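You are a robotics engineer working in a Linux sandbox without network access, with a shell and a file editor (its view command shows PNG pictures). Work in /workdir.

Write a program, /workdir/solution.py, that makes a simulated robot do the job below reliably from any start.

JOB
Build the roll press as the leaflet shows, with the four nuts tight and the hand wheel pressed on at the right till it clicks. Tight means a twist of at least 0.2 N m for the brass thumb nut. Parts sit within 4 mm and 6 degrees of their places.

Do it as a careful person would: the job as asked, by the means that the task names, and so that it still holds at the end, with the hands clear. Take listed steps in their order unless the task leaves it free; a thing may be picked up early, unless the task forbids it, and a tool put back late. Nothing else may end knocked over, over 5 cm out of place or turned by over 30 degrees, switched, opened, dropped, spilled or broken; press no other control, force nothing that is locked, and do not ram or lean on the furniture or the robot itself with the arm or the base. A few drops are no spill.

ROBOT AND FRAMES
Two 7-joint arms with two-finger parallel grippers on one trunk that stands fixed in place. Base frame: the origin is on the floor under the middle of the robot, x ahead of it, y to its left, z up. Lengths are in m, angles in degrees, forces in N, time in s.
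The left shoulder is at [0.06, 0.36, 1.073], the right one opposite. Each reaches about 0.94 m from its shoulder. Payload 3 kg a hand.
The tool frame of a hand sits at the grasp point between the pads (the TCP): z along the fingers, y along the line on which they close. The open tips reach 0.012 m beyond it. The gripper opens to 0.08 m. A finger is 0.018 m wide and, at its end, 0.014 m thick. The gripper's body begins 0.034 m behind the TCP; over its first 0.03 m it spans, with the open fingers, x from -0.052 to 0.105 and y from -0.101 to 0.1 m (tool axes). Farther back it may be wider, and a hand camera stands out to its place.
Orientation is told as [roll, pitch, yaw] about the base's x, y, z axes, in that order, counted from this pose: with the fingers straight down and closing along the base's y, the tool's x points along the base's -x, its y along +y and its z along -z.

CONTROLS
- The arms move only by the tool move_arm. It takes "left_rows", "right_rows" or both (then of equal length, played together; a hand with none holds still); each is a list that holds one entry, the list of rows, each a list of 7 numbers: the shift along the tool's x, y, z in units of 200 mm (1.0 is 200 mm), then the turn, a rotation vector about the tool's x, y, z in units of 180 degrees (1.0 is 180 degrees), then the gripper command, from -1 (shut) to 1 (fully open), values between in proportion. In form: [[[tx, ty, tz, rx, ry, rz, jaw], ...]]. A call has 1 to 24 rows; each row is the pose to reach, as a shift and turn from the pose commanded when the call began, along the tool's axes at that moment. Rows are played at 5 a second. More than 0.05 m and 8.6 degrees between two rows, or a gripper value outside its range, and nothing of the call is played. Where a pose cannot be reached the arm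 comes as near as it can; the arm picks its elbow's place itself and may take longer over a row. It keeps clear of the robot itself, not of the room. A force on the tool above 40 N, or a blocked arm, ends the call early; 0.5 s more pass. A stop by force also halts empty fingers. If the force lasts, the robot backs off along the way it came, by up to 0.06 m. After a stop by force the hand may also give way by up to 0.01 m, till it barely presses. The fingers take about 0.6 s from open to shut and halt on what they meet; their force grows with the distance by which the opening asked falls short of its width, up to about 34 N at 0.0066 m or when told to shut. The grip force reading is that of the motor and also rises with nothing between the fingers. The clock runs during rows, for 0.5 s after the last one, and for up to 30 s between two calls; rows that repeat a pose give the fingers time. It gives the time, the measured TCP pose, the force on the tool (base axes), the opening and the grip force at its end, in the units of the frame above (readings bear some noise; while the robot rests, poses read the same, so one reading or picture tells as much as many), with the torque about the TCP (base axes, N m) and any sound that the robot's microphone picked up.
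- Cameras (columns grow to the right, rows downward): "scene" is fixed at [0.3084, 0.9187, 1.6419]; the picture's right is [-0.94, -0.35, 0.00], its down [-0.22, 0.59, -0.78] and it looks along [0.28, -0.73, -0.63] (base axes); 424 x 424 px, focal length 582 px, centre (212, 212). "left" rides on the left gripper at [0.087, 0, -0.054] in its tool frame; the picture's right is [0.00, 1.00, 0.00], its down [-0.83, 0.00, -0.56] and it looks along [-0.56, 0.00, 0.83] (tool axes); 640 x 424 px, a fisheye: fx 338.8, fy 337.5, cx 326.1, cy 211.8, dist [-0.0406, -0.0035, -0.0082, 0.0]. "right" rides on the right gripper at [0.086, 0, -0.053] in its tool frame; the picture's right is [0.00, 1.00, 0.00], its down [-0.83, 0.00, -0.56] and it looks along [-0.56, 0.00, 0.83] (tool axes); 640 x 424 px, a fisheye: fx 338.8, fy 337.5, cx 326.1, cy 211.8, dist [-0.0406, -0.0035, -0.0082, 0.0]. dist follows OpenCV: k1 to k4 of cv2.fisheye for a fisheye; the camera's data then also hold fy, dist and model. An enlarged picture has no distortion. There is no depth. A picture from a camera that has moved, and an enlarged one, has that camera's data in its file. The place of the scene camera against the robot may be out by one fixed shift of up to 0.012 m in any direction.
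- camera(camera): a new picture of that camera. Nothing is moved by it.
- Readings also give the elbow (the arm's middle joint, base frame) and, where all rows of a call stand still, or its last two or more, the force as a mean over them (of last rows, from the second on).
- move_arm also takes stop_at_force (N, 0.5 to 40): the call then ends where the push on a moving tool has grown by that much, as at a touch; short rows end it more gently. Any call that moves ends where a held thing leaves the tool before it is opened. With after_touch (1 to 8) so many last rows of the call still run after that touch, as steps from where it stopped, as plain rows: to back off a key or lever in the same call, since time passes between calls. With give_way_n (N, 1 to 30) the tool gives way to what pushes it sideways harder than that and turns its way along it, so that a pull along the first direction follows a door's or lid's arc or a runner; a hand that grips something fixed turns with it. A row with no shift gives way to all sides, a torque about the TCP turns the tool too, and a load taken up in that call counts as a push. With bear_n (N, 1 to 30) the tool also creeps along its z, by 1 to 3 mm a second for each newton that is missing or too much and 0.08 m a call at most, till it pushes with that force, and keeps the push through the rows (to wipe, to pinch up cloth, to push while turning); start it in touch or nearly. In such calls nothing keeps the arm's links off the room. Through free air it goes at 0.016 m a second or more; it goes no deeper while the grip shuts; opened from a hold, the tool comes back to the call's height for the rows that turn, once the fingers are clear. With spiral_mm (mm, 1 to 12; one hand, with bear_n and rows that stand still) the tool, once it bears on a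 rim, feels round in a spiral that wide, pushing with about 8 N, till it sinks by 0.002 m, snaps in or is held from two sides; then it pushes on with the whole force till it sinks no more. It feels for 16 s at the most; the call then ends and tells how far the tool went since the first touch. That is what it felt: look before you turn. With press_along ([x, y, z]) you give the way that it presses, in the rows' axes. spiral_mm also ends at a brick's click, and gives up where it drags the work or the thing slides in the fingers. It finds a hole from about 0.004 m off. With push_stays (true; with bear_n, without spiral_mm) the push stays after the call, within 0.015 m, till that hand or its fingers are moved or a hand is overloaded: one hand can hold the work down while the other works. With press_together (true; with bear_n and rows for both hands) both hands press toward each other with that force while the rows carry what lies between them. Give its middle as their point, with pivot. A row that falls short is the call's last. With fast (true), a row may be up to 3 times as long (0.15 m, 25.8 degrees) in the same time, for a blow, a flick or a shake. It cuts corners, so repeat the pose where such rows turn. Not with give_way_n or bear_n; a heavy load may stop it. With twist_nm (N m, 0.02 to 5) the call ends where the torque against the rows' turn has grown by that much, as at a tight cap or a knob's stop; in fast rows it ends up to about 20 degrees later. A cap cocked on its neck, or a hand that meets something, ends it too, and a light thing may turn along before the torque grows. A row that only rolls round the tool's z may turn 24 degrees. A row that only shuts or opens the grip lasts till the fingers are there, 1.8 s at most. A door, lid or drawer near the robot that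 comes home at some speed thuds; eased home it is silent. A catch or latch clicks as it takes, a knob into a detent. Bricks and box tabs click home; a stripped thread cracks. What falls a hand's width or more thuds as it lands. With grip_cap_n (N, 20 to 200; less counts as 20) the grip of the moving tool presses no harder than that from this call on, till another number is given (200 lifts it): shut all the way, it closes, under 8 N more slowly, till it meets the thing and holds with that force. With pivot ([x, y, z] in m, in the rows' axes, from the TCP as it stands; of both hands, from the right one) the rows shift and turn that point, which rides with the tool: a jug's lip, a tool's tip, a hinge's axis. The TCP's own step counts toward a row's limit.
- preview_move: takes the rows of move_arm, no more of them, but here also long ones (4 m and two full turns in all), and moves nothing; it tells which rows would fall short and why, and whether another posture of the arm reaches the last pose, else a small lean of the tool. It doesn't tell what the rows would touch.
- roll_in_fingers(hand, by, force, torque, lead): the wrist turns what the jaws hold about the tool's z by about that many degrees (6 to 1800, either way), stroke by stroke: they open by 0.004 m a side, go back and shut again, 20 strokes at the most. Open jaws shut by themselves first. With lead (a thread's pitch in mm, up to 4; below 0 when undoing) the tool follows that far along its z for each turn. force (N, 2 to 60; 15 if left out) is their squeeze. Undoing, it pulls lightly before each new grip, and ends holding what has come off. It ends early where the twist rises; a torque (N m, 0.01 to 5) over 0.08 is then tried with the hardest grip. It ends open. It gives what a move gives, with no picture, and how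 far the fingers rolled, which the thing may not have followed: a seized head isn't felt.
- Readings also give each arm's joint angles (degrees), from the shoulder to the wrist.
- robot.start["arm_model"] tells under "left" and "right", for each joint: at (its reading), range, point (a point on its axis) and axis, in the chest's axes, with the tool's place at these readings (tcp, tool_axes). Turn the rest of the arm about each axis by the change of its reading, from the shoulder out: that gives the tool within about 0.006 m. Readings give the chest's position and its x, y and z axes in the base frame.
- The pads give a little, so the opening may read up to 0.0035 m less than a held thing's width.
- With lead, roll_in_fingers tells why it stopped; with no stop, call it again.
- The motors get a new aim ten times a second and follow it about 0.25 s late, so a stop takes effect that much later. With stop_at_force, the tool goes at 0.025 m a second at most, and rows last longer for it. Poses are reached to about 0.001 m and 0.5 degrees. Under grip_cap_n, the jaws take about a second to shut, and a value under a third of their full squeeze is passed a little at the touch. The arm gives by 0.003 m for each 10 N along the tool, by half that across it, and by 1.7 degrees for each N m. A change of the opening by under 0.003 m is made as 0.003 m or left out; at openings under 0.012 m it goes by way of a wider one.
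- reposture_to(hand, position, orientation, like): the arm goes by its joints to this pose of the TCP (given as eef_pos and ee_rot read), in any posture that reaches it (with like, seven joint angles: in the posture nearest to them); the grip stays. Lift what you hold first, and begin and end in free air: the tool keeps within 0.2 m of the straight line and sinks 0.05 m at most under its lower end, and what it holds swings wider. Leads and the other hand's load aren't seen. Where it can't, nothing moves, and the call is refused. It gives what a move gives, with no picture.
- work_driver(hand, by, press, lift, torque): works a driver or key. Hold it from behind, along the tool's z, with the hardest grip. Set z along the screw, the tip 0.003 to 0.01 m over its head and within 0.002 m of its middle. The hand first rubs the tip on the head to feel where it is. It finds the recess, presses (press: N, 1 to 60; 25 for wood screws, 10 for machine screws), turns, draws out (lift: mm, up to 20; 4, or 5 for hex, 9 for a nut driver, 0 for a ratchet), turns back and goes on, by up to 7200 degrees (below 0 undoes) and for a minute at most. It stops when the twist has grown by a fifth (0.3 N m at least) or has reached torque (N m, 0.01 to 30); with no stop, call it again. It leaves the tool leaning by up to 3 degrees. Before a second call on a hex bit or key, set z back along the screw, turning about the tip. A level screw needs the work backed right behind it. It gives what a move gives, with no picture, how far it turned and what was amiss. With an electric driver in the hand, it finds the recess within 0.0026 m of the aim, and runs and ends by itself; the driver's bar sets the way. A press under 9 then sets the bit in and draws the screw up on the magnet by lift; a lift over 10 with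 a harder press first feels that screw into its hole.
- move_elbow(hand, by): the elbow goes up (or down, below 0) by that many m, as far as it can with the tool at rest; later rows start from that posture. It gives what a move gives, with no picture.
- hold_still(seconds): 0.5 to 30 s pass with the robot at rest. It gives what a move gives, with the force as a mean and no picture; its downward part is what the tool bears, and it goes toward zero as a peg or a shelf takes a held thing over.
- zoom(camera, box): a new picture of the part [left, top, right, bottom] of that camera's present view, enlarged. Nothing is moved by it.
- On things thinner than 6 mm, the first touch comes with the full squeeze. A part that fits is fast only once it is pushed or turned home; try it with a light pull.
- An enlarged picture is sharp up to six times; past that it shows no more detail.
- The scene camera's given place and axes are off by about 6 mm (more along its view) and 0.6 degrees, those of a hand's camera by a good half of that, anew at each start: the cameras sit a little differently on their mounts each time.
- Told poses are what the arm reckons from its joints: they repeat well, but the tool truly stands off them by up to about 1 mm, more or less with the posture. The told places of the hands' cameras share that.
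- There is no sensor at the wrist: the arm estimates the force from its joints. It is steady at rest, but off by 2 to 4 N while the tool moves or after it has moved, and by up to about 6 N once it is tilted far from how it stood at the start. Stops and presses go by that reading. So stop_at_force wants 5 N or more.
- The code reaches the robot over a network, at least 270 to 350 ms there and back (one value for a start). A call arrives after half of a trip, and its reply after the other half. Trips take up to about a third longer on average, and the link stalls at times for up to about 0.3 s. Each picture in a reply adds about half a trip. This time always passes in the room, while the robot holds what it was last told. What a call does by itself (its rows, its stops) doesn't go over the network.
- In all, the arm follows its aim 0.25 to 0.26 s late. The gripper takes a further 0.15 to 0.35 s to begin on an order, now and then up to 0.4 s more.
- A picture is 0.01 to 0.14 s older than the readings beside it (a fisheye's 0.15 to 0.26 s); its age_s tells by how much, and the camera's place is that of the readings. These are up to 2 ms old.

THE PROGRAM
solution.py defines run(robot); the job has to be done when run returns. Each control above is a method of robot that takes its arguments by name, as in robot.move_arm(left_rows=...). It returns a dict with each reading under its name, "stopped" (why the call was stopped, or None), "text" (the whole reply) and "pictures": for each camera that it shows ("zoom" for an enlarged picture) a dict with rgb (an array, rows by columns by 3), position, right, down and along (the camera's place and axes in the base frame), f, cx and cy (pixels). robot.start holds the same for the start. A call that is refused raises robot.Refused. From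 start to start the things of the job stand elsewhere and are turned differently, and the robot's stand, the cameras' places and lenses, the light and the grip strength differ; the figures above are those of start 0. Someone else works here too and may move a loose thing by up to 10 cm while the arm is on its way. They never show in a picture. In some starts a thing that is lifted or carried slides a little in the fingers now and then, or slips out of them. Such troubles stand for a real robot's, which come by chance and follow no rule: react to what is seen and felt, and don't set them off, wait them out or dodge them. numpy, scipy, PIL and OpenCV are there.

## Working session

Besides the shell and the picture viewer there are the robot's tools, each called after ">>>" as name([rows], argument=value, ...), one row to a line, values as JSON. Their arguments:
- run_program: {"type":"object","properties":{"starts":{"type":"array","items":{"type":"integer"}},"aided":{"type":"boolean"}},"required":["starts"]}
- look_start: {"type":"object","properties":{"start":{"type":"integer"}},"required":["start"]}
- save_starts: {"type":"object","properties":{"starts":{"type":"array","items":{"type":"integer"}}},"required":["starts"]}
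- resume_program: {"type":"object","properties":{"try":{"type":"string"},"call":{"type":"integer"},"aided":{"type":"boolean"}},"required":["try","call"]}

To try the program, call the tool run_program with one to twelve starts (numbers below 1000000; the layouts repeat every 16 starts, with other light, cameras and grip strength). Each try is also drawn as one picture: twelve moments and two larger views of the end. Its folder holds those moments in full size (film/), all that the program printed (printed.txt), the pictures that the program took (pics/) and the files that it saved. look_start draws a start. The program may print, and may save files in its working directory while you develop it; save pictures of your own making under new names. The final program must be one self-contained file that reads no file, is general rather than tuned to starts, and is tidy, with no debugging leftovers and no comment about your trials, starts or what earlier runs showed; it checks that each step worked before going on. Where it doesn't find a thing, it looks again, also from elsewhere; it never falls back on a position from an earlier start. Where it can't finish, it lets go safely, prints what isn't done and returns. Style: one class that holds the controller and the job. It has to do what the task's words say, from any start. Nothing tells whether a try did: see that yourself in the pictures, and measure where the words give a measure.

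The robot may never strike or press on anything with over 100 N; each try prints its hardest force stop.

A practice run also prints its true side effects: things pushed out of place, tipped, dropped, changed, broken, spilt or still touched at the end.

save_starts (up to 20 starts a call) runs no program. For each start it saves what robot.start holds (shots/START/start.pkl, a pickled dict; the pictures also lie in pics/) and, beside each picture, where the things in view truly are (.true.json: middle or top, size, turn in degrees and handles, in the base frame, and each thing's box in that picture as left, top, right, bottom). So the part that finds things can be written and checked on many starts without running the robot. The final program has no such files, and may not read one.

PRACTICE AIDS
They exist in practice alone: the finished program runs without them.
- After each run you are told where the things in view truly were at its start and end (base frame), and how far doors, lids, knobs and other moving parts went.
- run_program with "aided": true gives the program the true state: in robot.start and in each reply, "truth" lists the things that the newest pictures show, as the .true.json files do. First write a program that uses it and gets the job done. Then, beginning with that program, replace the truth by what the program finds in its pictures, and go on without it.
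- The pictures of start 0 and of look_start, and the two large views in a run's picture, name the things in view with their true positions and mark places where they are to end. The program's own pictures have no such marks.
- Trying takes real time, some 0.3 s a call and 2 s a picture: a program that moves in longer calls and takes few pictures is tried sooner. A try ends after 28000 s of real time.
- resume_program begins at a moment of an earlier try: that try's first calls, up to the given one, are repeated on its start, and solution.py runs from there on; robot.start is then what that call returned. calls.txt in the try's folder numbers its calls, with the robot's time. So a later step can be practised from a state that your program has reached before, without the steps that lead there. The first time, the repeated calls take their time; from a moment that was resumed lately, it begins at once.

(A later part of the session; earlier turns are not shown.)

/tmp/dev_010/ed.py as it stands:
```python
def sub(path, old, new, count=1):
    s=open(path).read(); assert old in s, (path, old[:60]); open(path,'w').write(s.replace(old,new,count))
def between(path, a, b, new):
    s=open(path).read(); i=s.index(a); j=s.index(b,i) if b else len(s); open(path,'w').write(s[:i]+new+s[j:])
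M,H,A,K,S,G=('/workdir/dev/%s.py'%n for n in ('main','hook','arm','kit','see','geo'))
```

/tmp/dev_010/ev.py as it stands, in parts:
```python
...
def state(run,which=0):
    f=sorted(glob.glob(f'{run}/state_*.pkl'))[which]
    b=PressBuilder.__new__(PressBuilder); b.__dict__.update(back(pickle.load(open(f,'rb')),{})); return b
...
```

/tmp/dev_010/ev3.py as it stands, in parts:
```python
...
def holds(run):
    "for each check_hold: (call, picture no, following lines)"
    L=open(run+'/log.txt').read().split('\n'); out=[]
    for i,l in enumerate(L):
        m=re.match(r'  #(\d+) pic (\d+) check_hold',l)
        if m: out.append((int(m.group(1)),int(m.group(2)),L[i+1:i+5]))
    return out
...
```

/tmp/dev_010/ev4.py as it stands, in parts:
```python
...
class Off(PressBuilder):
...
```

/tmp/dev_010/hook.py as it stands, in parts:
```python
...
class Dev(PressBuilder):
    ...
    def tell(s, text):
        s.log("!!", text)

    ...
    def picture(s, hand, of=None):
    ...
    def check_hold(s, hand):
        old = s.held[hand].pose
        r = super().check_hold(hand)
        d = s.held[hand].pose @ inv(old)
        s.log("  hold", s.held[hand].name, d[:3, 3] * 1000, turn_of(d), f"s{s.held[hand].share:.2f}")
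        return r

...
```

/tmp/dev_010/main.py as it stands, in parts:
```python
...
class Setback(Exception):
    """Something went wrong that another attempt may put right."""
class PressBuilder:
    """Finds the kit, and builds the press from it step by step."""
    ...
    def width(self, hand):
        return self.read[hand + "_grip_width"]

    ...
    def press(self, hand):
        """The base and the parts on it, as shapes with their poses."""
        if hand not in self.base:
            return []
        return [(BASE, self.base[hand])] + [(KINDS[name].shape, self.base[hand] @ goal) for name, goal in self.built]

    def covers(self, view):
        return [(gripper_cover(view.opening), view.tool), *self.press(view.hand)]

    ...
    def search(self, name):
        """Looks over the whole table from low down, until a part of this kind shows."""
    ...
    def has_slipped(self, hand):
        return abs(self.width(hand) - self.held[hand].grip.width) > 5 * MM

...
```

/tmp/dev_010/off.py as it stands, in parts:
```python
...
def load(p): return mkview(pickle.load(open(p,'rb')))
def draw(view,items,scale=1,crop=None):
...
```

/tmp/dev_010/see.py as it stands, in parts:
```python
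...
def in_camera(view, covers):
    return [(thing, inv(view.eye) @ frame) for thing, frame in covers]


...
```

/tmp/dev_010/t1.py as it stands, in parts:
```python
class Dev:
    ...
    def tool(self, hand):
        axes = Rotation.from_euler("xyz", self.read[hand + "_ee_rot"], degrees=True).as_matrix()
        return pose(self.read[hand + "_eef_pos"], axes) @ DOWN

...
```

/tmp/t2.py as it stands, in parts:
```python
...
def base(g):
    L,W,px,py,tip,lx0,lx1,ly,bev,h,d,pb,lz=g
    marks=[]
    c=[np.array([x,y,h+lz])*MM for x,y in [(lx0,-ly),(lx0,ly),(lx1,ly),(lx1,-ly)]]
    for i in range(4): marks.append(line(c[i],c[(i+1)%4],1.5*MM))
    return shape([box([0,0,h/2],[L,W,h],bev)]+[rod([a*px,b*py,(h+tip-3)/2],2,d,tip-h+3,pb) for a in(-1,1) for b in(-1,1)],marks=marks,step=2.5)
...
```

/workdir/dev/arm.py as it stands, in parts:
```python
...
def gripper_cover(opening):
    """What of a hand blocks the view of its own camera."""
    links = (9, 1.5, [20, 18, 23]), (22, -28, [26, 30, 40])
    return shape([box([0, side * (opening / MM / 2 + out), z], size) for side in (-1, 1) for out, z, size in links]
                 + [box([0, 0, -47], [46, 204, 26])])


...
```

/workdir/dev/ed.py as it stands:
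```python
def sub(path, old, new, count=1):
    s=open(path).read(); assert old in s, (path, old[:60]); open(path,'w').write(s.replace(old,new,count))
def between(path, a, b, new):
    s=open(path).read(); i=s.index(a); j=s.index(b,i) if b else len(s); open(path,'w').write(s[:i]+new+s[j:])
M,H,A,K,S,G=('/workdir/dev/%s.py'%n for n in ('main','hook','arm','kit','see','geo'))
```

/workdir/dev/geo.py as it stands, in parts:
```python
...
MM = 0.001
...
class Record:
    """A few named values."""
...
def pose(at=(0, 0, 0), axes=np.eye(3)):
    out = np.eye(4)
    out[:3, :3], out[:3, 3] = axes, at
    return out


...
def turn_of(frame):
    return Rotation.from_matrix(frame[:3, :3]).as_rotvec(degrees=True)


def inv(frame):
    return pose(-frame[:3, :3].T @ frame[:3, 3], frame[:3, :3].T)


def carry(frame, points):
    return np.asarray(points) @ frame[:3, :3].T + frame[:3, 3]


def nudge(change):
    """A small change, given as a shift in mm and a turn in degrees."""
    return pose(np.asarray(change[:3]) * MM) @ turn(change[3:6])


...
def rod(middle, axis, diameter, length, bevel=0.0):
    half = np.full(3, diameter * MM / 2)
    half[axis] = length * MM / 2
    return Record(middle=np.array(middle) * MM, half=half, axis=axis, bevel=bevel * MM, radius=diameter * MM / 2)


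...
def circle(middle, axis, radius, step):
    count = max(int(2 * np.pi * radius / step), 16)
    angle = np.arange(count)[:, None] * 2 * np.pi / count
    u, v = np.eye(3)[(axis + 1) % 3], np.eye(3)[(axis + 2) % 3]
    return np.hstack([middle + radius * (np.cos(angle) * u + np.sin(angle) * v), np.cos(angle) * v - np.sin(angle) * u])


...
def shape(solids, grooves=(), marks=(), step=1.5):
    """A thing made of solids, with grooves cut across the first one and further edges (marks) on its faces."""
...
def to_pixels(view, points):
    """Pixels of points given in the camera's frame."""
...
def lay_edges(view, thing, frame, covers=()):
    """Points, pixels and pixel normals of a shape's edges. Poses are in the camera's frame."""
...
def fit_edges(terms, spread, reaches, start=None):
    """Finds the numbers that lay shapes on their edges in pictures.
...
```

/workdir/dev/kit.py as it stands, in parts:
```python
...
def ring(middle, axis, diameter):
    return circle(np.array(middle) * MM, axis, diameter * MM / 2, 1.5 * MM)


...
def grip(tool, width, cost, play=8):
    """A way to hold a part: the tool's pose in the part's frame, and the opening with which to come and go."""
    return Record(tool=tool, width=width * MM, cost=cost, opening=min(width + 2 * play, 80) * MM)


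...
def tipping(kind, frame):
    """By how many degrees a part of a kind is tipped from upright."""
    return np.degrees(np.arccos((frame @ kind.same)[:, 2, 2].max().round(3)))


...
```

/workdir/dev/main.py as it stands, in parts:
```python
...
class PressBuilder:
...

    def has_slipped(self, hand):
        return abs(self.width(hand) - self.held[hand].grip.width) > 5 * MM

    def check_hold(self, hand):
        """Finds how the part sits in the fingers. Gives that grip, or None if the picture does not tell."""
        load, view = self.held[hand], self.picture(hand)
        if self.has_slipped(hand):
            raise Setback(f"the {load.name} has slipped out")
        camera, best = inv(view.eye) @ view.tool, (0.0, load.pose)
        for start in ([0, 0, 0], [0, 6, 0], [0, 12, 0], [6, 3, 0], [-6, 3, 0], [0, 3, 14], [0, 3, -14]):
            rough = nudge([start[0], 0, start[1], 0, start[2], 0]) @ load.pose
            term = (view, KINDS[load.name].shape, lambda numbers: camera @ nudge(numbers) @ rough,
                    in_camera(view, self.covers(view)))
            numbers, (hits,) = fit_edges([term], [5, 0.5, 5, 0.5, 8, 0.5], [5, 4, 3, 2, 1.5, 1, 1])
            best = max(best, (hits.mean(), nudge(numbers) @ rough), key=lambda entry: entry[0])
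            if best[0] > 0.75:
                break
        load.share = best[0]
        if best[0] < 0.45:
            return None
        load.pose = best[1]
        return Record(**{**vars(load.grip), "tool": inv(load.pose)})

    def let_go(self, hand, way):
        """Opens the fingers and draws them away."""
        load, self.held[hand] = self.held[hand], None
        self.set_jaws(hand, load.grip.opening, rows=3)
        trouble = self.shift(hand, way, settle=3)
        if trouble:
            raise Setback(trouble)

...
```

```bash
cd /workdir; cat > dev/ev7.py <<'EOF'
# hold fits against the truth, on recalibrated cases
_m=__name__; __name__='lib'; exec(open('/workdir/dev/ev4.py').read()); __name__=_m
CASES,CAL=pickle.load(open('/tmp/holds.pkl','rb'))
def evaluate(pat='.',show=True,method=None):
    E=collections.defaultdict(list); B={}
    for c in CASES:
        name=c['name']
        if not re.search(pat,name): continue
        if c['run'] not in B: B[c['run']]=state(c['run'],1); B[c['run']].__class__=Off
        b=B[c['run']]; v=b.v=pic(c['path']); v.eye=c['eye']; b.base[v.hand]=c['base']; b.built=v.built; t=c['t']; held=c['held']
        b.held={v.hand:Record(name=name,pose=held,grip=Record(width=v.opening,tool=inv(held)),share=0)}
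        r=(method or Off.check_hold)(b,v.hand); load=b.held[v.hand]; est=v.tool@load.pose; nom=v.tool@held
        mid=np.array([0,-9.5*MM*(name=='long roll'),0]); R=v.tool[:3,:3].T
        e=R@(carry(est,mid)-c['true'])/MM; n=R@(carry(nom,mid)-c['true'])/MM
        tilt=lambda f: tipping(KINDS[name],f) if 'roll' not in name else abs(np.degrees(np.arcsin(f[2,1])))
        ch=np.linalg.norm(turn_of(load.pose@inv(held)))
        E[name].append([*e,*n,tilt(est)-t['tilt'],tilt(nom)-t['tilt'],load.share])
        if show and name!='wheel' and (r is None or np.linalg.norm(e)>2.2 or ('roll' not in name and abs(tilt(est)-t['tilt'])>3.5) or np.linalg.norm(n)>4):
            print(c['run'][5:],c['call'],os.path.basename(v.path)[:4],name,'est',e.round(1),'nom',n.round(1),'tilt est/nom/true',round(tilt(est)),round(tilt(nom)),t['tilt'],'turn %.0f s%.2f'%(ch,load.share))
    for k,a in E.items(): a=np.array(a); print(k,len(a),'median',np.median(a,0),'mad',1.48*np.median(abs(a-np.median(a,0)),0))
if __name__=='__main__': evaluate(*sys.argv[1:])
EOF
time OMP_NUM_THREADS=1 python3 dev/ev7.py
```

```text
010_start1 117 p035 long roll est [-2.6  0.2  0.8] nom [-0.7  0.6 -1.4] tilt est/nom/true 0 0 90 turn 1 s0.91
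010_start1 144 p041 cap est [ 0.5  0.3 -0.3] nom [ 4.2  1.5 -0.1] tilt est/nom/true 0 0 1 turn 1 s0.72
010_start1 198 p053 spring est [ 4.4  0.7 -3.5] nom [ 1.1  0.6 -1.2] tilt est/nom/true 12 0 0 turn 12 s0.83
010_start1 231 p061 spring est [-3.8  0.1  4.6] nom [ 3.7  0.4 -2.6] tilt est/nom/true 0 0 10 turn 2 s0.83
010_start10 291 p079 long roll est [-21.2  -0.3   6.1] nom [-17.9   0.4  10.6] tilt est/nom/true 0 0 87 turn 0 s0.55
010_start11 78 p029 saddle est [-0.  -0.4  0.4] nom [-4.3  0.2 -2.5] tilt est/nom/true 0 0 0 turn 0 s0.71
010_start11 180 p055 long roll est [-1.6 -0.5  1.8] nom [-2.6 -0.9 -0.3] tilt est/nom/true 5 0 90 turn 5 s0.71
010_start3 229 p061 spring est [ 4.8 -1.  -3.2] nom [ 1.2 -1.  -0.9] tilt est/nom/true 14 0 0 turn 14 s0.77
010_start5 112 p033 long roll est [-1.2 -0.6  2.9] nom [-1.9 -0.8  0.4] tilt est/nom/true 3 0 90 turn 3 s0.71
010_start5 235 p060 spring est [ 7.  -1.5 -4. ] nom [ 5.1 -1.4 -2.7] tilt est/nom/true 0 0 15 turn 0 s0.77
010_start5 336 p079 nut est [-3.7 -0.5  5.6] nom [ 0.8 -0.8  1.2] tilt est/nom/true 7 0 0 turn 8 s0.86
010_start6 261 p070 spring est [ 2.2  0.5 -0.4] nom [ 2.6 -0.1  0.3] tilt est/nom/true 6 0 1 turn 7 s0.77
010_start6 294 p078 spring est [ 2.1 -0.1  0.1] nom [ 1.7 -0.2  0.6] tilt est/nom/true 0 0 7 turn 0 s0.84
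010_start6 306 p081 spring est [ 2.3 -0.2 -0.4] nom [ 2.4 -0.8 -0.1] tilt est/nom/true 7 0 0 turn 7 s0.76
010_start6 339 p089 spring est [ 2.8 -0.2 -0.5] nom [ 2.2 -0.3  0.1] tilt est/nom/true 0 0 6 turn 0 s0.74
010_start6 466 p115 nut est [-3.1 -0.2  3.8] nom [ 1.2 -0.  -0.1] tilt est/nom/true 7 0 1 turn 7 s0.87
010_start8 217 p055 spring est [ 1.3 -0.3 -0.1] nom [ 7.2 -0.3 -3.6] tilt est/nom/true 88 90 90 turn 2 s0.96
010_start8 229 p058 spring est [-0.2  0.   2.2] nom [ 1.5  0.1 -0.5] tilt est/nom/true 3 0 0 turn 3 s0.79
saddle 35 median [ 0.085  0.072  0.502  0.734  0.195 -0.326  0.     0.     0.842] mad [0.32  0.365 0.638 0.908 0.766 0.711 0.    0.    0.074]
short roll 17 median [  0.037   0.393   0.314   0.52    0.114  -0.537 -89.118 -89.936   0.912] mad [0.307 0.352 0.229 0.682 0.817 0.472 0.336 0.075 0.085]
middle 26 median [ 0.306 -0.01   0.678  1.223  0.061 -0.896  0.     0.     0.949] mad [0.591 0.35  0.38  0.62  0.608 0.543 0.    0.    0.018]
long roll 13 median [ -1.619   0.087   0.332  -1.159   0.203  -0.196 -89.116 -89.815   0.874] mad [0.251 0.35  0.632 0.893 0.924 0.499 0.929 0.14  0.07 ]
cap 27 median [ 0.482 -0.04   0.119  0.839 -0.067 -0.256  0.     0.     0.92 ] mad [0.684 0.446 0.272 0.959 0.641 0.558 0.    0.    0.034]
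spring 54 median [ 0.356  0.079  0.28   0.85   0.07  -0.101  0.     0.     0.96 ] mad [0.545 0.458 0.421 1.005 0.738 0.768 0.    0.    0.036]
nut 45 median [-0.073 -0.023  0.44   0.808  0.239 -0.143  0.     0.     0.967] mad [0.443 0.354 0.35  0.744 0.94  0.418 0.    0.    0.032]
real	0m19.137s
user	0m18.326s
sys	0m0.838s
```

```bash
cd /workdir; cat > /tmp/v1.py <<'EOF'
_q=__name__; __name__='lib'; exec(open('/workdir/dev/ev7.py').read())
want=[('010_start1','p053'),('010_start1','p061'),('010_start3','p061'),('010_start5','p060'),('010_start5','p079'),('010_start6','p070'),('010_start6','p078'),('010_start6','p115')]
ims=[]
for run,p in want:
    c=next(c for c in CASES if run+'/'+p in c['path']); b=state(c['run'],1); b.__class__=Off
    v=b.v=pic(c['path']); v.eye=c['eye']; b.base[v.hand]=c['base']; b.built=v.built
    b.held={v.hand:Record(name=c['name'],pose=c['held'],grip=Record(width=v.opening,tool=inv(c['held'])),share=0)}
    b.check_hold(v.hand); est=v.tool@b.held[v.hand].pose
    px=to_pixels(v,carry(inv(v.eye),est[:3,3])).astype(int)
    a=draw(v,[(KINDS[c['name']].shape,est)],2,covers=in_camera(v,b.covers(v)))
    s=np.s_[max(2*px[1]-160,0):max(2*px[1]-160,0)+320,2*px[0]-160:2*px[0]+160]
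    im=np.zeros((320,320,3),np.uint8); z=a[s]; im[:z.shape[0],:z.shape[1]]=z
    cv2.putText(im,f"{run[9:]} {p} true {c['t']['tilt']} est {tipping(KINDS[c['name']],est):.0f}",(3,14),0,0.5,(0,255,255),1); ims.append(im)
cv2.imwrite('v/a.png',np.vstack([np.hstack(ims[:4]),np.hstack(ims[4:])]))
EOF
OMP_NUM_THREADS=1 python3 /tmp/v1.py
```

```text
(no output)
```

View /workdir/v/a.png

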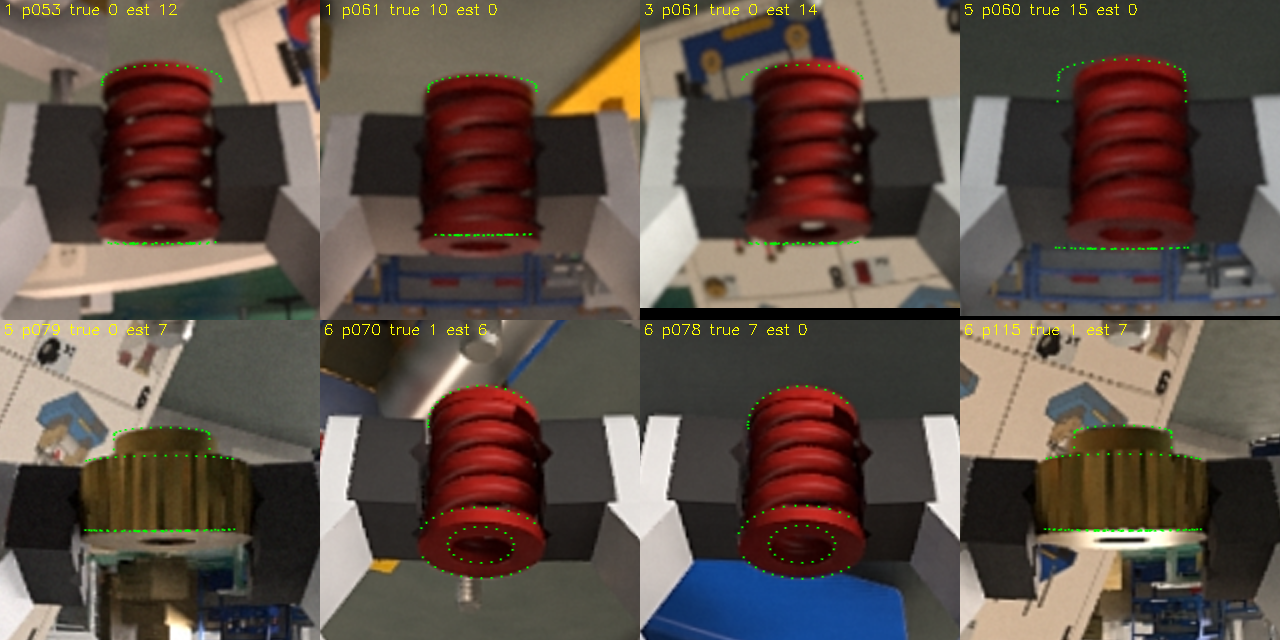

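```bash
cd /workdir; cat > /tmp/h1.py <<'EOF'
__name__='lib'; exec(open('/workdir/dev/ev7.py').read())
import itertools
def ring_(m,a,d): return circle(np.array(m)*MM,a,d*MM/2,1.5*MM)
def method(WIDEN=4,ACC=0.8,GAIN=0.08,pert=None,DEDUP=True):
    rng=np.random.default_rng(1)
    def check(self,hand):
        load,view=self.held[hand],self.picture(hand); thing=KINDS[load.name].shape
        if pert:
            a=rng.choice([-1,1])*rng.uniform(*pert[0]); load.pose=nudge([rng.uniform(-1,1)*pert[1],0,-rng.uniform(0,1)*pert[2],0,a*(0.3 if load.name not in('spring','nut') else 1),0])@load.pose
        camera=inv(view.eye)@view.tool
        covers=in_camera(view,[(gripper_cover(view.opening+WIDEN*MM),view.tool),*self.press(hand)])
        def fit(along,out,swung,give):
            rough=nudge([along,0,out,0,swung,0])@load.pose
            term=view,thing,lambda n: camera@nudge(n)@rough,covers
            n,(hits,)=fit_edges([term],[4,0.5,4,0.5,give,0.5],[4,3,2,1.5,1,1])
            found=nudge(n)@rough; m=hits.mean()
            if DEDUP:
                px=lay_edges(view,thing,camera@found,covers)[1]
                m=(hits.mean()-0.5)*len(np.unique(np.round(px/4),axis=0))
            return m,hits.mean(),found
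        best=max((fit(a,0,0,0.2) for a in (0,-4,4)),key=lambda e:e[0]); self.wide=0
        if best[1]<ACC:
            self.wide=1
            wide=max((fit(a,o,s,8) for a,o,s in [(0,0,0),(0,6,0),(0,12,0),(7,3,0),(-7,3,0),(0,3,12),(0,3,-12),(0,3,26),(0,3,-26)]),key=lambda e:e[0])
            if wide[1]>best[1]+GAIN: best=wide
        load.share=best[1]; load.pose=best[2]; return best[1]>0.45 or None
    return check
def score(pat,m):
    out=[];B={}
    for c in CASES:
        name=c['name']
        if not re.search(pat,name) or '010_start10/p079' in c['path']: continue
        if c['run'] not in B: B[c['run']]=state(c['run'],1); B[c['run']].__class__=Off
        b=B[c['run']]; v=b.v=PIC.setdefault(c['path'],None) or pic(c['path']); b.v=v; v.eye=c['eye']; b.base[v.hand]=c['base']; b.built=v.built; t=c['t']
        held=c['held']
        if name in('spring','nut') and 3<t['tilt']<30: continue
        b.held={v.hand:Record(name=name,pose=held,grip=Record(width=v.opening),share=0)}
        m(b,v.hand); load=b.held[v.hand]; est=v.tool@load.pose
        mid=np.array([0,-8*MM*(name=='long roll'),0]); e=(carry(est,mid)-c['true'])/MM
        tl=abs(tipping(KINDS[name],est)-t['tilt']) if 'roll' not in name else abs(np.degrees(np.arcsin(est[2,1])))
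        out.append((np.linalg.norm(e[:2]),tl,load.share,b.wide))
    a=np.array(out); bad=(a[:,0]>2)|(a[:,1]>4)
    return f"{pat} n{len(a)} bad {bad.sum()} (undetected {(bad&(a[:,2]>0.45)).sum()}) med {np.median(a[:,0]):.2f} share {np.median(a[:,2]):.2f} p5 {np.percentile(a[:,2],5):.2f} wide {a[:,3].mean():.2f}"
PIC={}
if len(sys.argv)>1:
  for spec in sys.argv[1:]:
    kw=eval('dict(%s)'%spec); print(kw)
    for pat in ('spring','nut','saddle|middle|cap|roll'):
        print('   ',score(pat,method(**kw)),'|| slid:',score(pat,method(pert=((5,25),5,5),**kw)),flush=True)
EOF
export OMP_NUM_THREADS=1; (python3 /tmp/h1.py WIDEN=0,DEDUP=0 WIDEN=0,DEDUP=1 > /tmp/a1.txt &  python3 /tmp/h1.py WIDEN=4,DEDUP=0 WIDEN=4,DEDUP=1 > /tmp/a2.txt; wait); cat /tmp/a1.txt /tmp/a2.txt
```

```text
{'WIDEN': 0, 'DEDUP': 0}
    spring n50 bad 4 (undetected 4) med 0.57 share 0.97 p5 0.90 wide 0.00 || slid: spring n50 bad 21 (undetected 21) med 0.76 share 0.95 p5 0.70 wide 0.88
    nut n45 bad 0 (undetected 0) med 0.53 share 0.97 p5 0.88 wide 0.02 || slid: nut n45 bad 2 (undetected 2) med 0.63 share 0.97 p5 0.87 wide 1.00
    saddle|middle|cap|roll n117 bad 12 (undetected 12) med 0.56 share 0.92 p5 0.76 wide 0.13 || slid: saddle|middle|cap|roll n117 bad 17 (undetected 17) med 0.58 share 0.89 p5 0.71 wide 0.79
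{'WIDEN': 0, 'DEDUP': 1}
    spring n50 bad 3 (undetected 3) med 0.58 share 0.97 p5 0.90 wide 0.00 || slid: spring n50 bad 21 (undetected 21) med 0.76 share 0.95 p5 0.70 wide 0.88
    nut n45 bad 0 (undetected 0) med 0.53 share 0.97 p5 0.88 wide 0.02 || slid: nut n45 bad 2 (undetected 2) med 0.62 share 0.97 p5 0.87 wide 1.00
    saddle|middle|cap|roll n117 bad 12 (undetected 12) med 0.56 share 0.92 p5 0.76 wide 0.13 || slid: saddle|middle|cap|roll n117 bad 17 (undetected 17) med 0.58 share 0.89 p5 0.71 wide 0.79
{'WIDEN': 4, 'DEDUP': 0}
    spring n50 bad 2 (undetected 2) med 0.66 share 0.91 p5 0.81 wide 0.04 || slid: spring n50 bad 18 (undetected 18) med 0.77 share 0.87 p5 0.72 wide 0.92
    nut n45 bad 0 (undetected 0) med 0.54 share 0.89 p5 0.84 wide 0.02 || slid: nut n45 bad 3 (undetected 3) med 0.59 share 0.89 p5 0.79 wide 1.00
    saddle|middle|cap|roll n117 bad 12 (undetected 12) med 0.59 share 0.90 p5 0.77 wide 0.10 || slid: saddle|middle|cap|roll n117 bad 17 (undetected 17) med 0.58 share 0.89 p5 0.76 wide 0.79
{'WIDEN': 4, 'DEDUP': 1}
    spring n50 bad 3 (undetected 3) med 0.67 share 0.91 p5 0.81 wide 0.04 || slid: spring n50 bad 18 (undetected 18) med 0.74 share 0.87 p5 0.72 wide 0.92
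    nut n45 bad 0 (undetected 0) med 0.53 share 0.89 p5 0.84 wide 0.02 || slid: nut n45 bad 3 (undetected 3) med 0.58 share 0.89 p5 0.79 wide 1.00
    saddle|middle|cap|roll n117 bad 12 (undetected 12) med 0.59 share 0.90 p5 0.77 wide 0.10 || slid: saddle|middle|cap|roll n117 bad 17 (undetected 17) med 0.58 share 0.89 p5 0.76 wide 0.79
```

```bash
cd /workdir; cat > /tmp/h2.py <<'EOF'
import sys; args=sys.argv[1:]; sys.argv=sys.argv[:1]
exec(open('/tmp/h1.py').read().replace("-8*MM*(name","-11.1*MM*(name"))
if args[0]=='a':
    for pat in ('saddle','middle','cap','short','long'):
        print(score(pat,method(WIDEN=0,DEDUP=0)),'|| slid:',score(pat,method(WIDEN=0,DEDUP=0,pert=((5,25),5,5))),flush=True)
else:
    base=[ring([0,0,z],2,9.2) for z in (-12.5,12.5)]
    for tag,marks in (('rings9.7',base+[ring([0,0,z],2,18) for z in (-9.7,9.7)]),('rings9.5',base+[ring([0,0,z],2,18) for z in (-9.5,9.5)]),('rings10',base+[ring([0,0,z],2,18) for z in (-10,10)])):
        KINDS['spring'].shape=shape([rod([0,0,0],2,18,25)],marks=marks)
        for W in (0,4): print(tag,W,score('spring',method(WIDEN=W,DEDUP=0)),'|| slid:',score('spring',method(WIDEN=W,DEDUP=0,pert=((5,25),5,5))),flush=True)
EOF
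export OMP_NUM_THREADS=1; (python3 /tmp/h2.py a > /tmp/a1.txt &  python3 /tmp/h2.py b > /tmp/a2.txt; wait); cat /tmp/a1.txt /tmp/a2.txt
```

```text
saddle n35 bad 0 (undetected 0) med 0.49 share 0.85 p5 0.71 wide 0.37 || slid: saddle n35 bad 0 (undetected 0) med 0.45 share 0.84 p5 0.71 wide 1.00
middle n26 bad 0 (undetected 0) med 0.56 share 0.95 p5 0.89 wide 0.00 || slid: middle n26 bad 1 (undetected 1) med 0.63 share 0.94 p5 0.88 wide 0.81
cap n27 bad 0 (undetected 0) med 0.71 share 0.92 p5 0.83 wide 0.04 || slid: cap n27 bad 6 (undetected 6) med 0.95 share 0.91 p5 0.81 wide 0.63
short n17 bad 0 (undetected 0) med 0.55 share 0.92 p5 0.80 wide 0.06 || slid: short n17 bad 0 (undetected 0) med 0.53 share 0.88 p5 0.78 wide 0.82
long n12 bad 0 (undetected 0) med 0.39 share 0.89 p5 0.85 wide 0.00 || slid: long n12 bad 1 (undetected 1) med 0.46 share 0.89 p5 0.73 wide 0.83
rings9.7 0 spring n50 bad 4 (undetected 4) med 0.85 share 0.87 p5 0.79 wide 0.10 || slid: spring n50 bad 27 (undetected 27) med 1.16 share 0.83 p5 0.65 wide 0.94
rings9.7 4 spring n50 bad 0 (undetected 0) med 0.75 share 0.86 p5 0.79 wide 0.16 || slid: spring n50 bad 23 (undetected 23) med 0.89 share 0.83 p5 0.69 wide 0.94
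rings9.5 0 spring n50 bad 5 (undetected 5) med 0.90 share 0.85 p5 0.79 wide 0.12 || slid: spring n50 bad 27 (undetected 27) med 1.13 share 0.82 p5 0.65 wide 0.92
rings9.5 4 spring n50 bad 1 (undetected 1) med 0.77 share 0.83 p5 0.73 wide 0.22 || slid: spring n50 bad 22 (undetected 22) med 0.87 share 0.82 p5 0.68 wide 0.94
rings10 0 spring n50 bad 0 (undetected 0) med 0.69 share 0.90 p5 0.82 wide 0.04 || slid: spring n50 bad 27 (undetected 27) med 1.05 share 0.83 p5 0.67 wide 0.92
rings10 4 spring n50 bad 0 (undetected 0) med 0.71 share 0.88 p5 0.79 wide 0.10 || slid: spring n50 bad 22 (undetected 22) med 0.83 share 0.84 p5 0.68 wide 0.94
```

```bash
cd /workdir; cat > /tmp/e.py <<'EOF'
exec(open('/workdir/dev/ed.py').read())
between(M,'    def check_hold','    def let_go','''    def check_hold(self, hand):
        """Finds how the part sits in the fingers. Gives that grip, or None if the picture does not tell."""
        load, view = self.held[hand], self.picture(hand)
        self.check_grip(hand)
        camera, covers = inv(view.eye) @ view.tool, in_camera(view, self.covers(view))

        def fit(along, out, swung, give):
            rough = nudge([along, 0, out, 0, swung, 0]) @ load.pose
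            term = view, KINDS[load.name].shape, lambda numbers: camera @ nudge(numbers) @ rough, covers
            numbers, (hits,) = fit_edges([term], [4, 0.5, 4, 0.5, give, 0.5], [4, 3, 2, 1.5, 1, 1])
            return hits.mean(), nudge(numbers) @ rough

        share, found = fit(0, 0, 0, 0.2)
        starts = [(along, 0, 0, 0.2) for along in (-5, 5)] + [(along, 3, 0, 8) for along in (-8, 8, -16, 16)]
        starts += [(0, out, 0, 8) for out in (0, 6, 12)] + [(0, 3, swung, 8) for swung in (-12, 12, -26, 26)]
        if share < 0.85:
            other = max((fit(*start) for start in starts), key=lambda entry: entry[0])
            share, found = other if other[0] > share + 0.06 else (share, found)
        load.share = share
        if share < 0.45:
            return None
        load.pose = found
        return Record(**{**vars(load.grip), "tool": inv(found)})

''')
sub(M,'''    def has_slipped(self, hand):
        return abs(self.width(hand) - self.held[hand].grip.width) > 5 * MM
''','''    def has_slipped(self, hand):
        return abs(self.width(hand) - self.held[hand].grip.width) > 5 * MM

    def check_grip(self, hand):
        if self.has_slipped(hand):
            raise Setback(f"the {self.held[hand].name} has slipped out")
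''')
EOF
python3 /tmp/e.py; cat > /tmp/h3.py <<'EOF'
import sys; args=sys.argv[1:]; sys.argv=sys.argv[:1]
exec(open('/tmp/h1.py').read().replace("-8*MM*(name","-11.1*MM*(name"))
def method(pert=None):
    rng=np.random.default_rng(1)
    def check(self,hand):
        load=self.held[hand]; self.wide=0
        if pert:
            a=rng.choice([-1,1])*rng.uniform(*pert[0]); load.pose=nudge([rng.uniform(-1,1)*pert[1],0,-rng.uniform(0,1)*pert[2],0,a*(0.3 if load.name not in('spring','nut') else 1),0])@load.pose
        return PressBuilder.check_hold(self,hand)
    return check
for pat in args: print(score(pat,method()),'|| slid:',score(pat,method(pert=((5,25),5,5))),flush=True)
EOF
export OMP_NUM_THREADS=1; (python3 /tmp/h3.py saddle middle cap roll > /tmp/a1.txt &  python3 /tmp/h3.py spring nut > /tmp/a2.txt; wait); cat /tmp/a1.txt /tmp/a2.txt; python3 dev/ev7.py spring
```

```text
saddle n35 bad 0 (undetected 0) med 0.47 share 0.85 p5 0.71 wide 0.00 || slid: saddle n35 bad 0 (undetected 0) med 0.45 share 0.85 p5 0.71 wide 0.00
middle n26 bad 0 (undetected 0) med 0.56 share 0.95 p5 0.89 wide 0.00 || slid: middle n26 bad 1 (undetected 1) med 0.63 share 0.94 p5 0.87 wide 0.00
cap n27 bad 1 (undetected 1) med 0.98 share 0.92 p5 0.82 wide 0.00 || slid: cap n27 bad 3 (undetected 3) med 0.93 share 0.93 p5 0.85 wide 0.00
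roll n29 bad 0 (undetected 0) med 0.52 share 0.89 p5 0.82 wide 0.00 || slid: roll n29 bad 1 (undetected 1) med 0.51 share 0.89 p5 0.75 wide 0.00
spring n50 bad 0 (undetected 0) med 0.58 share 0.97 p5 0.89 wide 0.00 || slid: spring n50 bad 21 (undetected 21) med 0.78 share 0.94 p5 0.72 wide 0.00
nut n45 bad 0 (undetected 0) med 0.50 share 0.97 p5 0.87 wide 0.00 || slid: nut n45 bad 2 (undetected 2) med 0.52 share 0.97 p5 0.87 wide 0.00
010_start1 231 p061 spring est [-0.5  0.5 -1.1] nom [ 3.7  0.4 -2.6] tilt est/nom/true 0 0 10 turn 0 s0.94
010_start5 235 p060 spring est [ 1.3 -0.6  0.5] nom [ 5.1 -1.4 -2.7] tilt est/nom/true 14 0 15 turn 14 s0.93
010_start6 294 p078 spring est [ 2.2 -0.1  0.1] nom [ 1.7 -0.2  0.6] tilt est/nom/true 0 0 7 turn 0 s0.84
010_start6 339 p089 spring est [ 2.7 -0.3 -0.5] nom [ 2.2 -0.3  0.1] tilt est/nom/true 0 0 6 turn 0 s0.72
010_start8 217 p055 spring est [-0.1 -0.4  0.8] nom [ 7.2 -0.3 -3.6] tilt est/nom/true 90 90 90 turn 0 s1.00
spring 54 median [ 0.342  0.092  0.259  0.85   0.07  -0.101  0.     0.     0.964] mad [0.457 0.482 0.344 1.005 0.738 0.768 0.    0.    0.031]
```

```bash
cd /workdir; export OMP_NUM_THREADS=1; sed -i 's/if share < 0.85:$/if share < float(os.environ["A"]):/; s/other\[0\] > share + 0.06/other[0] > share + float(os.environ["G"])/' dev/main.py; grep -c environ dev/main.py; for ag in "0.9 0.06" "0.92 0.04" "1 0.04"; do set -- $ag; export A=$1 G=$2; echo $ag; (python3 /tmp/h3.py cap saddle > /tmp/a1.txt &  python3 /tmp/h3.py spring nut > /tmp/a2.txt; wait); cat /tmp/a1.txt /tmp/a2.txt | sed 's/(undetected [0-9]*)//g; s/wide 0.00//g'; done
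```

```text
2
0.9 0.06
cap n27 bad 1  med 0.98 share 0.92 p5 0.82  || slid: cap n27 bad 2  med 0.79 share 0.93 p5 0.86 
saddle n35 bad 0  med 0.47 share 0.85 p5 0.71  || slid: saddle n35 bad 0  med 0.45 share 0.85 p5 0.71 
spring n50 bad 1  med 0.58 share 0.97 p5 0.89  || slid: spring n50 bad 20  med 0.78 share 0.95 p5 0.72 
nut n45 bad 0  med 0.50 share 0.97 p5 0.87  || slid: nut n45 bad 2  med 0.52 share 0.97 p5 0.87 
0.92 0.04
cap n27 bad 1  med 0.77 share 0.92 p5 0.82  || slid: cap n27 bad 2  med 0.79 share 0.93 p5 0.86 
saddle n35 bad 0  med 0.47 share 0.85 p5 0.71  || slid: saddle n35 bad 0  med 0.45 share 0.85 p5 0.71 
spring n50 bad 2  med 0.58 share 0.97 p5 0.89  || slid: spring n50 bad 20  med 0.85 share 0.95 p5 0.74 
nut n45 bad 0  med 0.50 share 0.97 p5 0.87  || slid: nut n45 bad 2  med 0.52 share 0.97 p5 0.87 
1 0.04
cap n27 bad 1  med 0.77 share 0.92 p5 0.82  || slid: cap n27 bad 2  med 0.79 share 0.93 p5 0.86 
saddle n35 bad 0  med 0.47 share 0.85 p5 0.71  || slid: saddle n35 bad 0  med 0.45 share 0.85 p5 0.71 
spring n50 bad 2  med 0.58 share 0.97 p5 0.89  || slid: spring n50 bad 20  med 0.85 share 0.95 p5 0.74 
nut n45 bad 0  med 0.50 share 0.97 p5 0.87  || slid: nut n45 bad 2  med 0.52 share 0.97 p5 0.87 
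```

```bash
cd /workdir; sed -i 's/float(os.environ\["A"\])/0.85/; s/float(os.environ\["G"\])/0.06/' dev/main.py; grep -c environ dev/main.py; for r in runs/0{07,08,09,10}_*; do grep -B1 -h "left the tool" $r/log.txt | sed 's/ e\[.*//' | tr '\n' ' ' | sed "s/--/\n/g" | sed "s|^|${r#runs/} |"; done | grep '#' | cut -c1-200; python3 dev/sm.py runs/010_start{8,9,10} | cut -c1-1500
```

```text
0
010_start10   #41 t112.6 l pick_up<fit_one 674.9 324.5 784.5 -11 0 -0   #42 t115.4 l travel<put_on 772.4 73.6 947.1 -1 -0 -0 !! setback: stopped in row 10 (left hand): the held thing left the tool; th
010_start10    #139 t435.7 r pick_up<fit_one 709.4 112.4 785.8 177 1 -10   #140 t436.9 r travel<set_down 709.1 112.2 794.7 177 1 -10 !! setback: stopped in row 1 (right hand): the held thing left the 
010_start10    #333 t981.6 r pick_up<fit_one 660.2 -216.8 783.9 90 -0 0   #334 t983.4 r travel<put_on 695.5 -155.8 880.0 90 0 -2 !! setback: stopped in row 5 (right hand): the held thing left the tool
010_start10    #536 t1804.7 l set_jaws<pick_up 604.2 -252.7 757.5 -45 -10 -11   #537 t1806.2 l pick_up<fit_one 604.3 -252.7 782.7 -45 -10 -11 !! setback: stopped in row 2 (left hand): the held thing l
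010_start8    #189 t451.1 r pick_up<fit_one 770.9 -85.8 784.7 45 7 -7   #190 t453.4 r travel<put_on 756.3 21.3 945.3 57 8 -6 !! setback: stopped in row 7 (right hand): the held thing left the tool; th
010_start8: midd#91 lc112 l10>10 | cap#118 lc13 l0>0 #126travel:stop  setback: stopped in row 1 (left hand): the held thing left the tool; the commanded pose | spri#182 rc13 l10>10 #190travel:heard 'thud'}  setback: stopped in row 7 (right hand): the held thing left the tool; the commanded pos | spri#193 rc140 l40>40 | spri#208 rc103 l0>90 TABLE | nut#239 lc6 l0>0 #251feel_in:stop | whee#318 rc43 l0>90 TABLE TABLE TABLE TABLE #356press_home:heard 'snap'} END t1115.5 real2219
010_start9: sadd#48 lc40 l15>15 #59feel_in:stop | cap#143 rc16 l0>0 TABLE | spri#217 lc13 l10>10 #224travel:heard 'thud'}  setback: stopped in row 9 (left hand): the held thing left the tool; the commanded pose | spri#241 rc52 l20>20 #275pick_up:stop  setback: stopped in row 1 (right hand): the force on the tool changed by as much as was | spri#277 lc65 l20>20 #289pick_up:stop  setback: stopped in row 1 (left hand): the force on the tool changed by as much as was  | spri#291 rc124 l20>20 #350pick_up:stop  setback: stopped in row 1 (right hand): the force on the tool changed by as much as was | spri#352 lc108 l20>20 #363pick_up:stop  setback: stopped in row 1 (left hand): the force on the tool changed by as much as was  | spri#365 lc127 l40>40 TABLE | tigh#438   setback: the nut does not come tight on its spring | nut#480 rc20 l10>10 #490feel_in:stop #494feel_in:stop | whee#532 rc40 l0>90 #546press_home:heard 'snap'} END t1801.4 real3191
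010_start10: sadd#35 lc30 l0>0 #42travel:heard 'thud'}  setback: stopped in row 10 (left hand): the held thing left the tool; the commanded pos | sadd#45 lc29 l0>0 TABLE TABLE TABLE #81feel_in:stop #85feel_in:stop #89feel_in:stop #93feel_in:stop #97feel_in:stop #101feel_in:stop #105feel_in:stop #109feel_in:stop  setback: the saddle does not go on | sadd#130 rc116 l10>10T TABLE #140travel:stop  setback: stopped in row 1 (right hand): the held thing left the tool; the commanded pos | sadd#144 rc30 l5>5 TABLE #171feel_in:stop | midd#194 lc20 l0>0 #205feel_in:stop #209feel_in:stop #213feel_in:stop #217feel_in:stop #221feel_in:stop #225feel_in:stop #229feel_in:stop | midd#236 rc19 l0>0 TABLE TABLE | long#280 rc72 l10>45 #293feel_in:stop  setback: the long roll has slid too far in the fingers | long#302 rc18 l0>6 #334travel:stop  setback: stopped in row 5 (right hand): the held thing left the tool; the commanded pos | cap#368 lc100 l10>10 | tigh#456   setback: the nut does not come tight on its spring | nut#528 lc27 l16>15 #537pick_up:stop  setback: stopped in row 2 (left hand): the held thing left the tool; the commanded pose | nut#540 lc22 l15>15  setback: the nut has slid too far in the fingers | nut#554 lc20 l10>10 #564feel_in:stop | whee#571 rc43 l0>90 #584press_home:heard 'snap'} END t1921.0 real3713
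```

```bash
cd /workdir; cat dev/ev1.py; cat > /tmp/n1.py <<'EOF'
exec(open('/workdir/dev/ev.py').read())
n=0
for run in sorted(glob.glob('runs/010_start1*')):
    for f in sorted(glob.glob(run+'/p*')):
        if not f.endswith('.pkl'): continue
        d=pickle.load(open(f,'rb'))
        for t in d['truth'] or []:
            if 'long' in t['name'] and d['why'] in('approach','look_over') and n<40:
                n+=1
                if n%4==0: print(f[9:],{k:t[k] for k in t if k not in('box','name')})
EOF
python3 /tmp/n1.py | cut -c1-220
```

```text
exec(open('/workdir/dev/ev.py').read())
from lay import layout
from multiprocessing import Pool
NM={'short':'short roll','long':'long roll'}
def one(run):
  s=int(run.split('start')[1])%16; b=state(run); t=time.time()
  b.bench=np.abs(CELLS[...,0]-0.75)<0.2; b.cradle=None; b.loose=[]; b.ground=np.full(CELLS.shape[:2],HIDDEN,np.uint8)
  V=pics(run,'survey_views')
  for v in V: v.eye=v.told@b.fix[v.hand]
  b.map_table(V); L=[(NM.get(k,k),np.array(c),y) for k,c,y in layout(s) if 'wheel' not in k]
  def judge(p):
      if p.name=='wheel': return 'W'
      c=p.pose@pose([0,-0.0115*(p.name=='long roll'),0]); 
      d=min([np.linalg.norm(c[:2,3]-t[:2]) for k,t,y in L if k==p.name]); return d*1000
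  def txt(p): return f'{p.name[:4]}/{p.rest}({p.pose[0,3]*1000:.0f},{p.pose[1,3]*1000:.0f}) p{p.proof:.2f} s{p.share:.2f} f{p.fill:.2f} r{p.free:.2f}'+(str(np.round(p.stub)) if hasattr(p,'stub') else '')
  out=f'{run[5:]} {time.time()-t:.0f}s n{len(b.loose)} crad {b.cradle is not None}'
  good=[p for p in b.loose if p.rest==0 and p.name!='wheel' and judge(p)<6]
  out+=f' maxerr {max(map(judge,good)):.1f} {txt(max(good,key=judge))} minproof {txt(min(good,key=lambda p:p.proof))} wheel {[round(float(p.proof),2) for p in b.loose if p.name=="wheel"]}'
  out+=''.join('\n   FALSE '+txt(p) for p in b.loose if p not in good and not(p.name=='wheel' and p.rest==0))
  out+=''.join(f'\n   MISS {k} {c}' for k,c,y in L if not any(p.name==k and np.linalg.norm(p.pose[:2,3]-c[:2])<0.018 for p in good))
  g=labim(b.ground); g[~b.bench[::-1,::-1]]//=2
  for p in b.loose:
      c=cell_of(p.pose[:3,3]); cv2.putText(g,f'{p.name[:3]}{p.rest}',(int(g.shape[1]-c[1]),int(g.shape[0]-c[0])),0,0.45,(255,0,255),1,cv2.LINE_AA)
  if 'h' in sys.argv[1]:
    for k,v in enumerate(pics(run,'run')):
      at=(v.tool@pose(APPROACH*Z))[:3,3]; b.note_parts(v,at)
      near=[p for p in b.loose if np.linalg.norm(p.pose[:2,3]-at[:2])<0.13]
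      out+=''.join(f'\n   h{k} {"fresh" if p.fresh else "old"} '+txt(p)+f' e{judge(p) if p.name=="wheel" else round(judge(p),1)}' for p in near if (np.linalg.norm(p.pose[:2,3]-at[:2])<0.03 and (p.proof<0.75 or not p.fresh)) or p.rest or (p.name!='wheel' and judge(p)>3))
  return out,g
if __name__=='__main__':
  cv2.setNumThreads(1)
  R=Pool(2).map(one,sys.argv[2:])
  for o,g in R: print(o.replace('0.','.'))
  tile([g for o,g in R],2,900,'/workdir/v/a.png')
start1/p022_approach.pkl {'centre': [0.702, -0.199, 0.763], 'size': [0.034, 0.034, 0.15], 'yaw': 170.0, 'tilt': 90, 'foot_top_z': [0.745, 0.781]}
start1/p034_approach.pkl {'centre': [0.702, -0.199, 0.763], 'size': [0.034, 0.034, 0.15], 'yaw': 170.0, 'tilt': 90, 'foot_top_z': [0.745, 0.781]}
start1/p046_approach.pkl {'centre': [0.781, 0.088, 0.842], 'size': [0.034, 0.034, 0.15], 'yaw': 180.0, 'tilt': 90, 'foot_top_z': [0.818, 0.866]}
start1/p066_approach.pkl {'centre': [0.781, 0.088, 0.842], 'size': [0.034, 0.034, 0.15], 'yaw': 180.0, 'tilt': 90, 'foot_top_z': [0.818, 0.866]}
start1/p079_approach.pkl {'centre': [0.781, 0.089, 0.842], 'size': [0.034, 0.034, 0.15], 'yaw': 180.0, 'tilt': 90, 'foot_top_z': [0.818, 0.866]}
start10/p019_approach.pkl {'centre': [0.742, -0.289, 0.763], 'size': [0.034, 0.034, 0.15], 'yaw': 172.0, 'tilt': 90, 'foot_top_z': [0.745, 0.781]}
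start10/p023_approach.pkl {'centre': [0.742, -0.289, 0.763], 'size': [0.034, 0.034, 0.15], 'yaw': 172.0, 'tilt': 90, 'foot_top_z': [0.745, 0.781]}
start10/p039_approach.pkl {'centre': [0.742, -0.289, 0.763], 'size': [0.034, 0.034, 0.15], 'yaw': 172.0, 'tilt': 90, 'foot_top_z': [0.745, 0.781]}
start10/p047_approach.pkl {'centre': [0.742, -0.289, 0.763], 'size': [0.034, 0.034, 0.15], 'yaw': 172.0, 'tilt': 90, 'foot_top_z': [0.745, 0.781]}
start10/p066_look_over.pkl {'centre': [0.742, -0.289, 0.763], 'size': [0.034, 0.034, 0.15], 'yaw': 172.0, 'tilt': 90, 'foot_top_z': [0.745, 0.781]}
```

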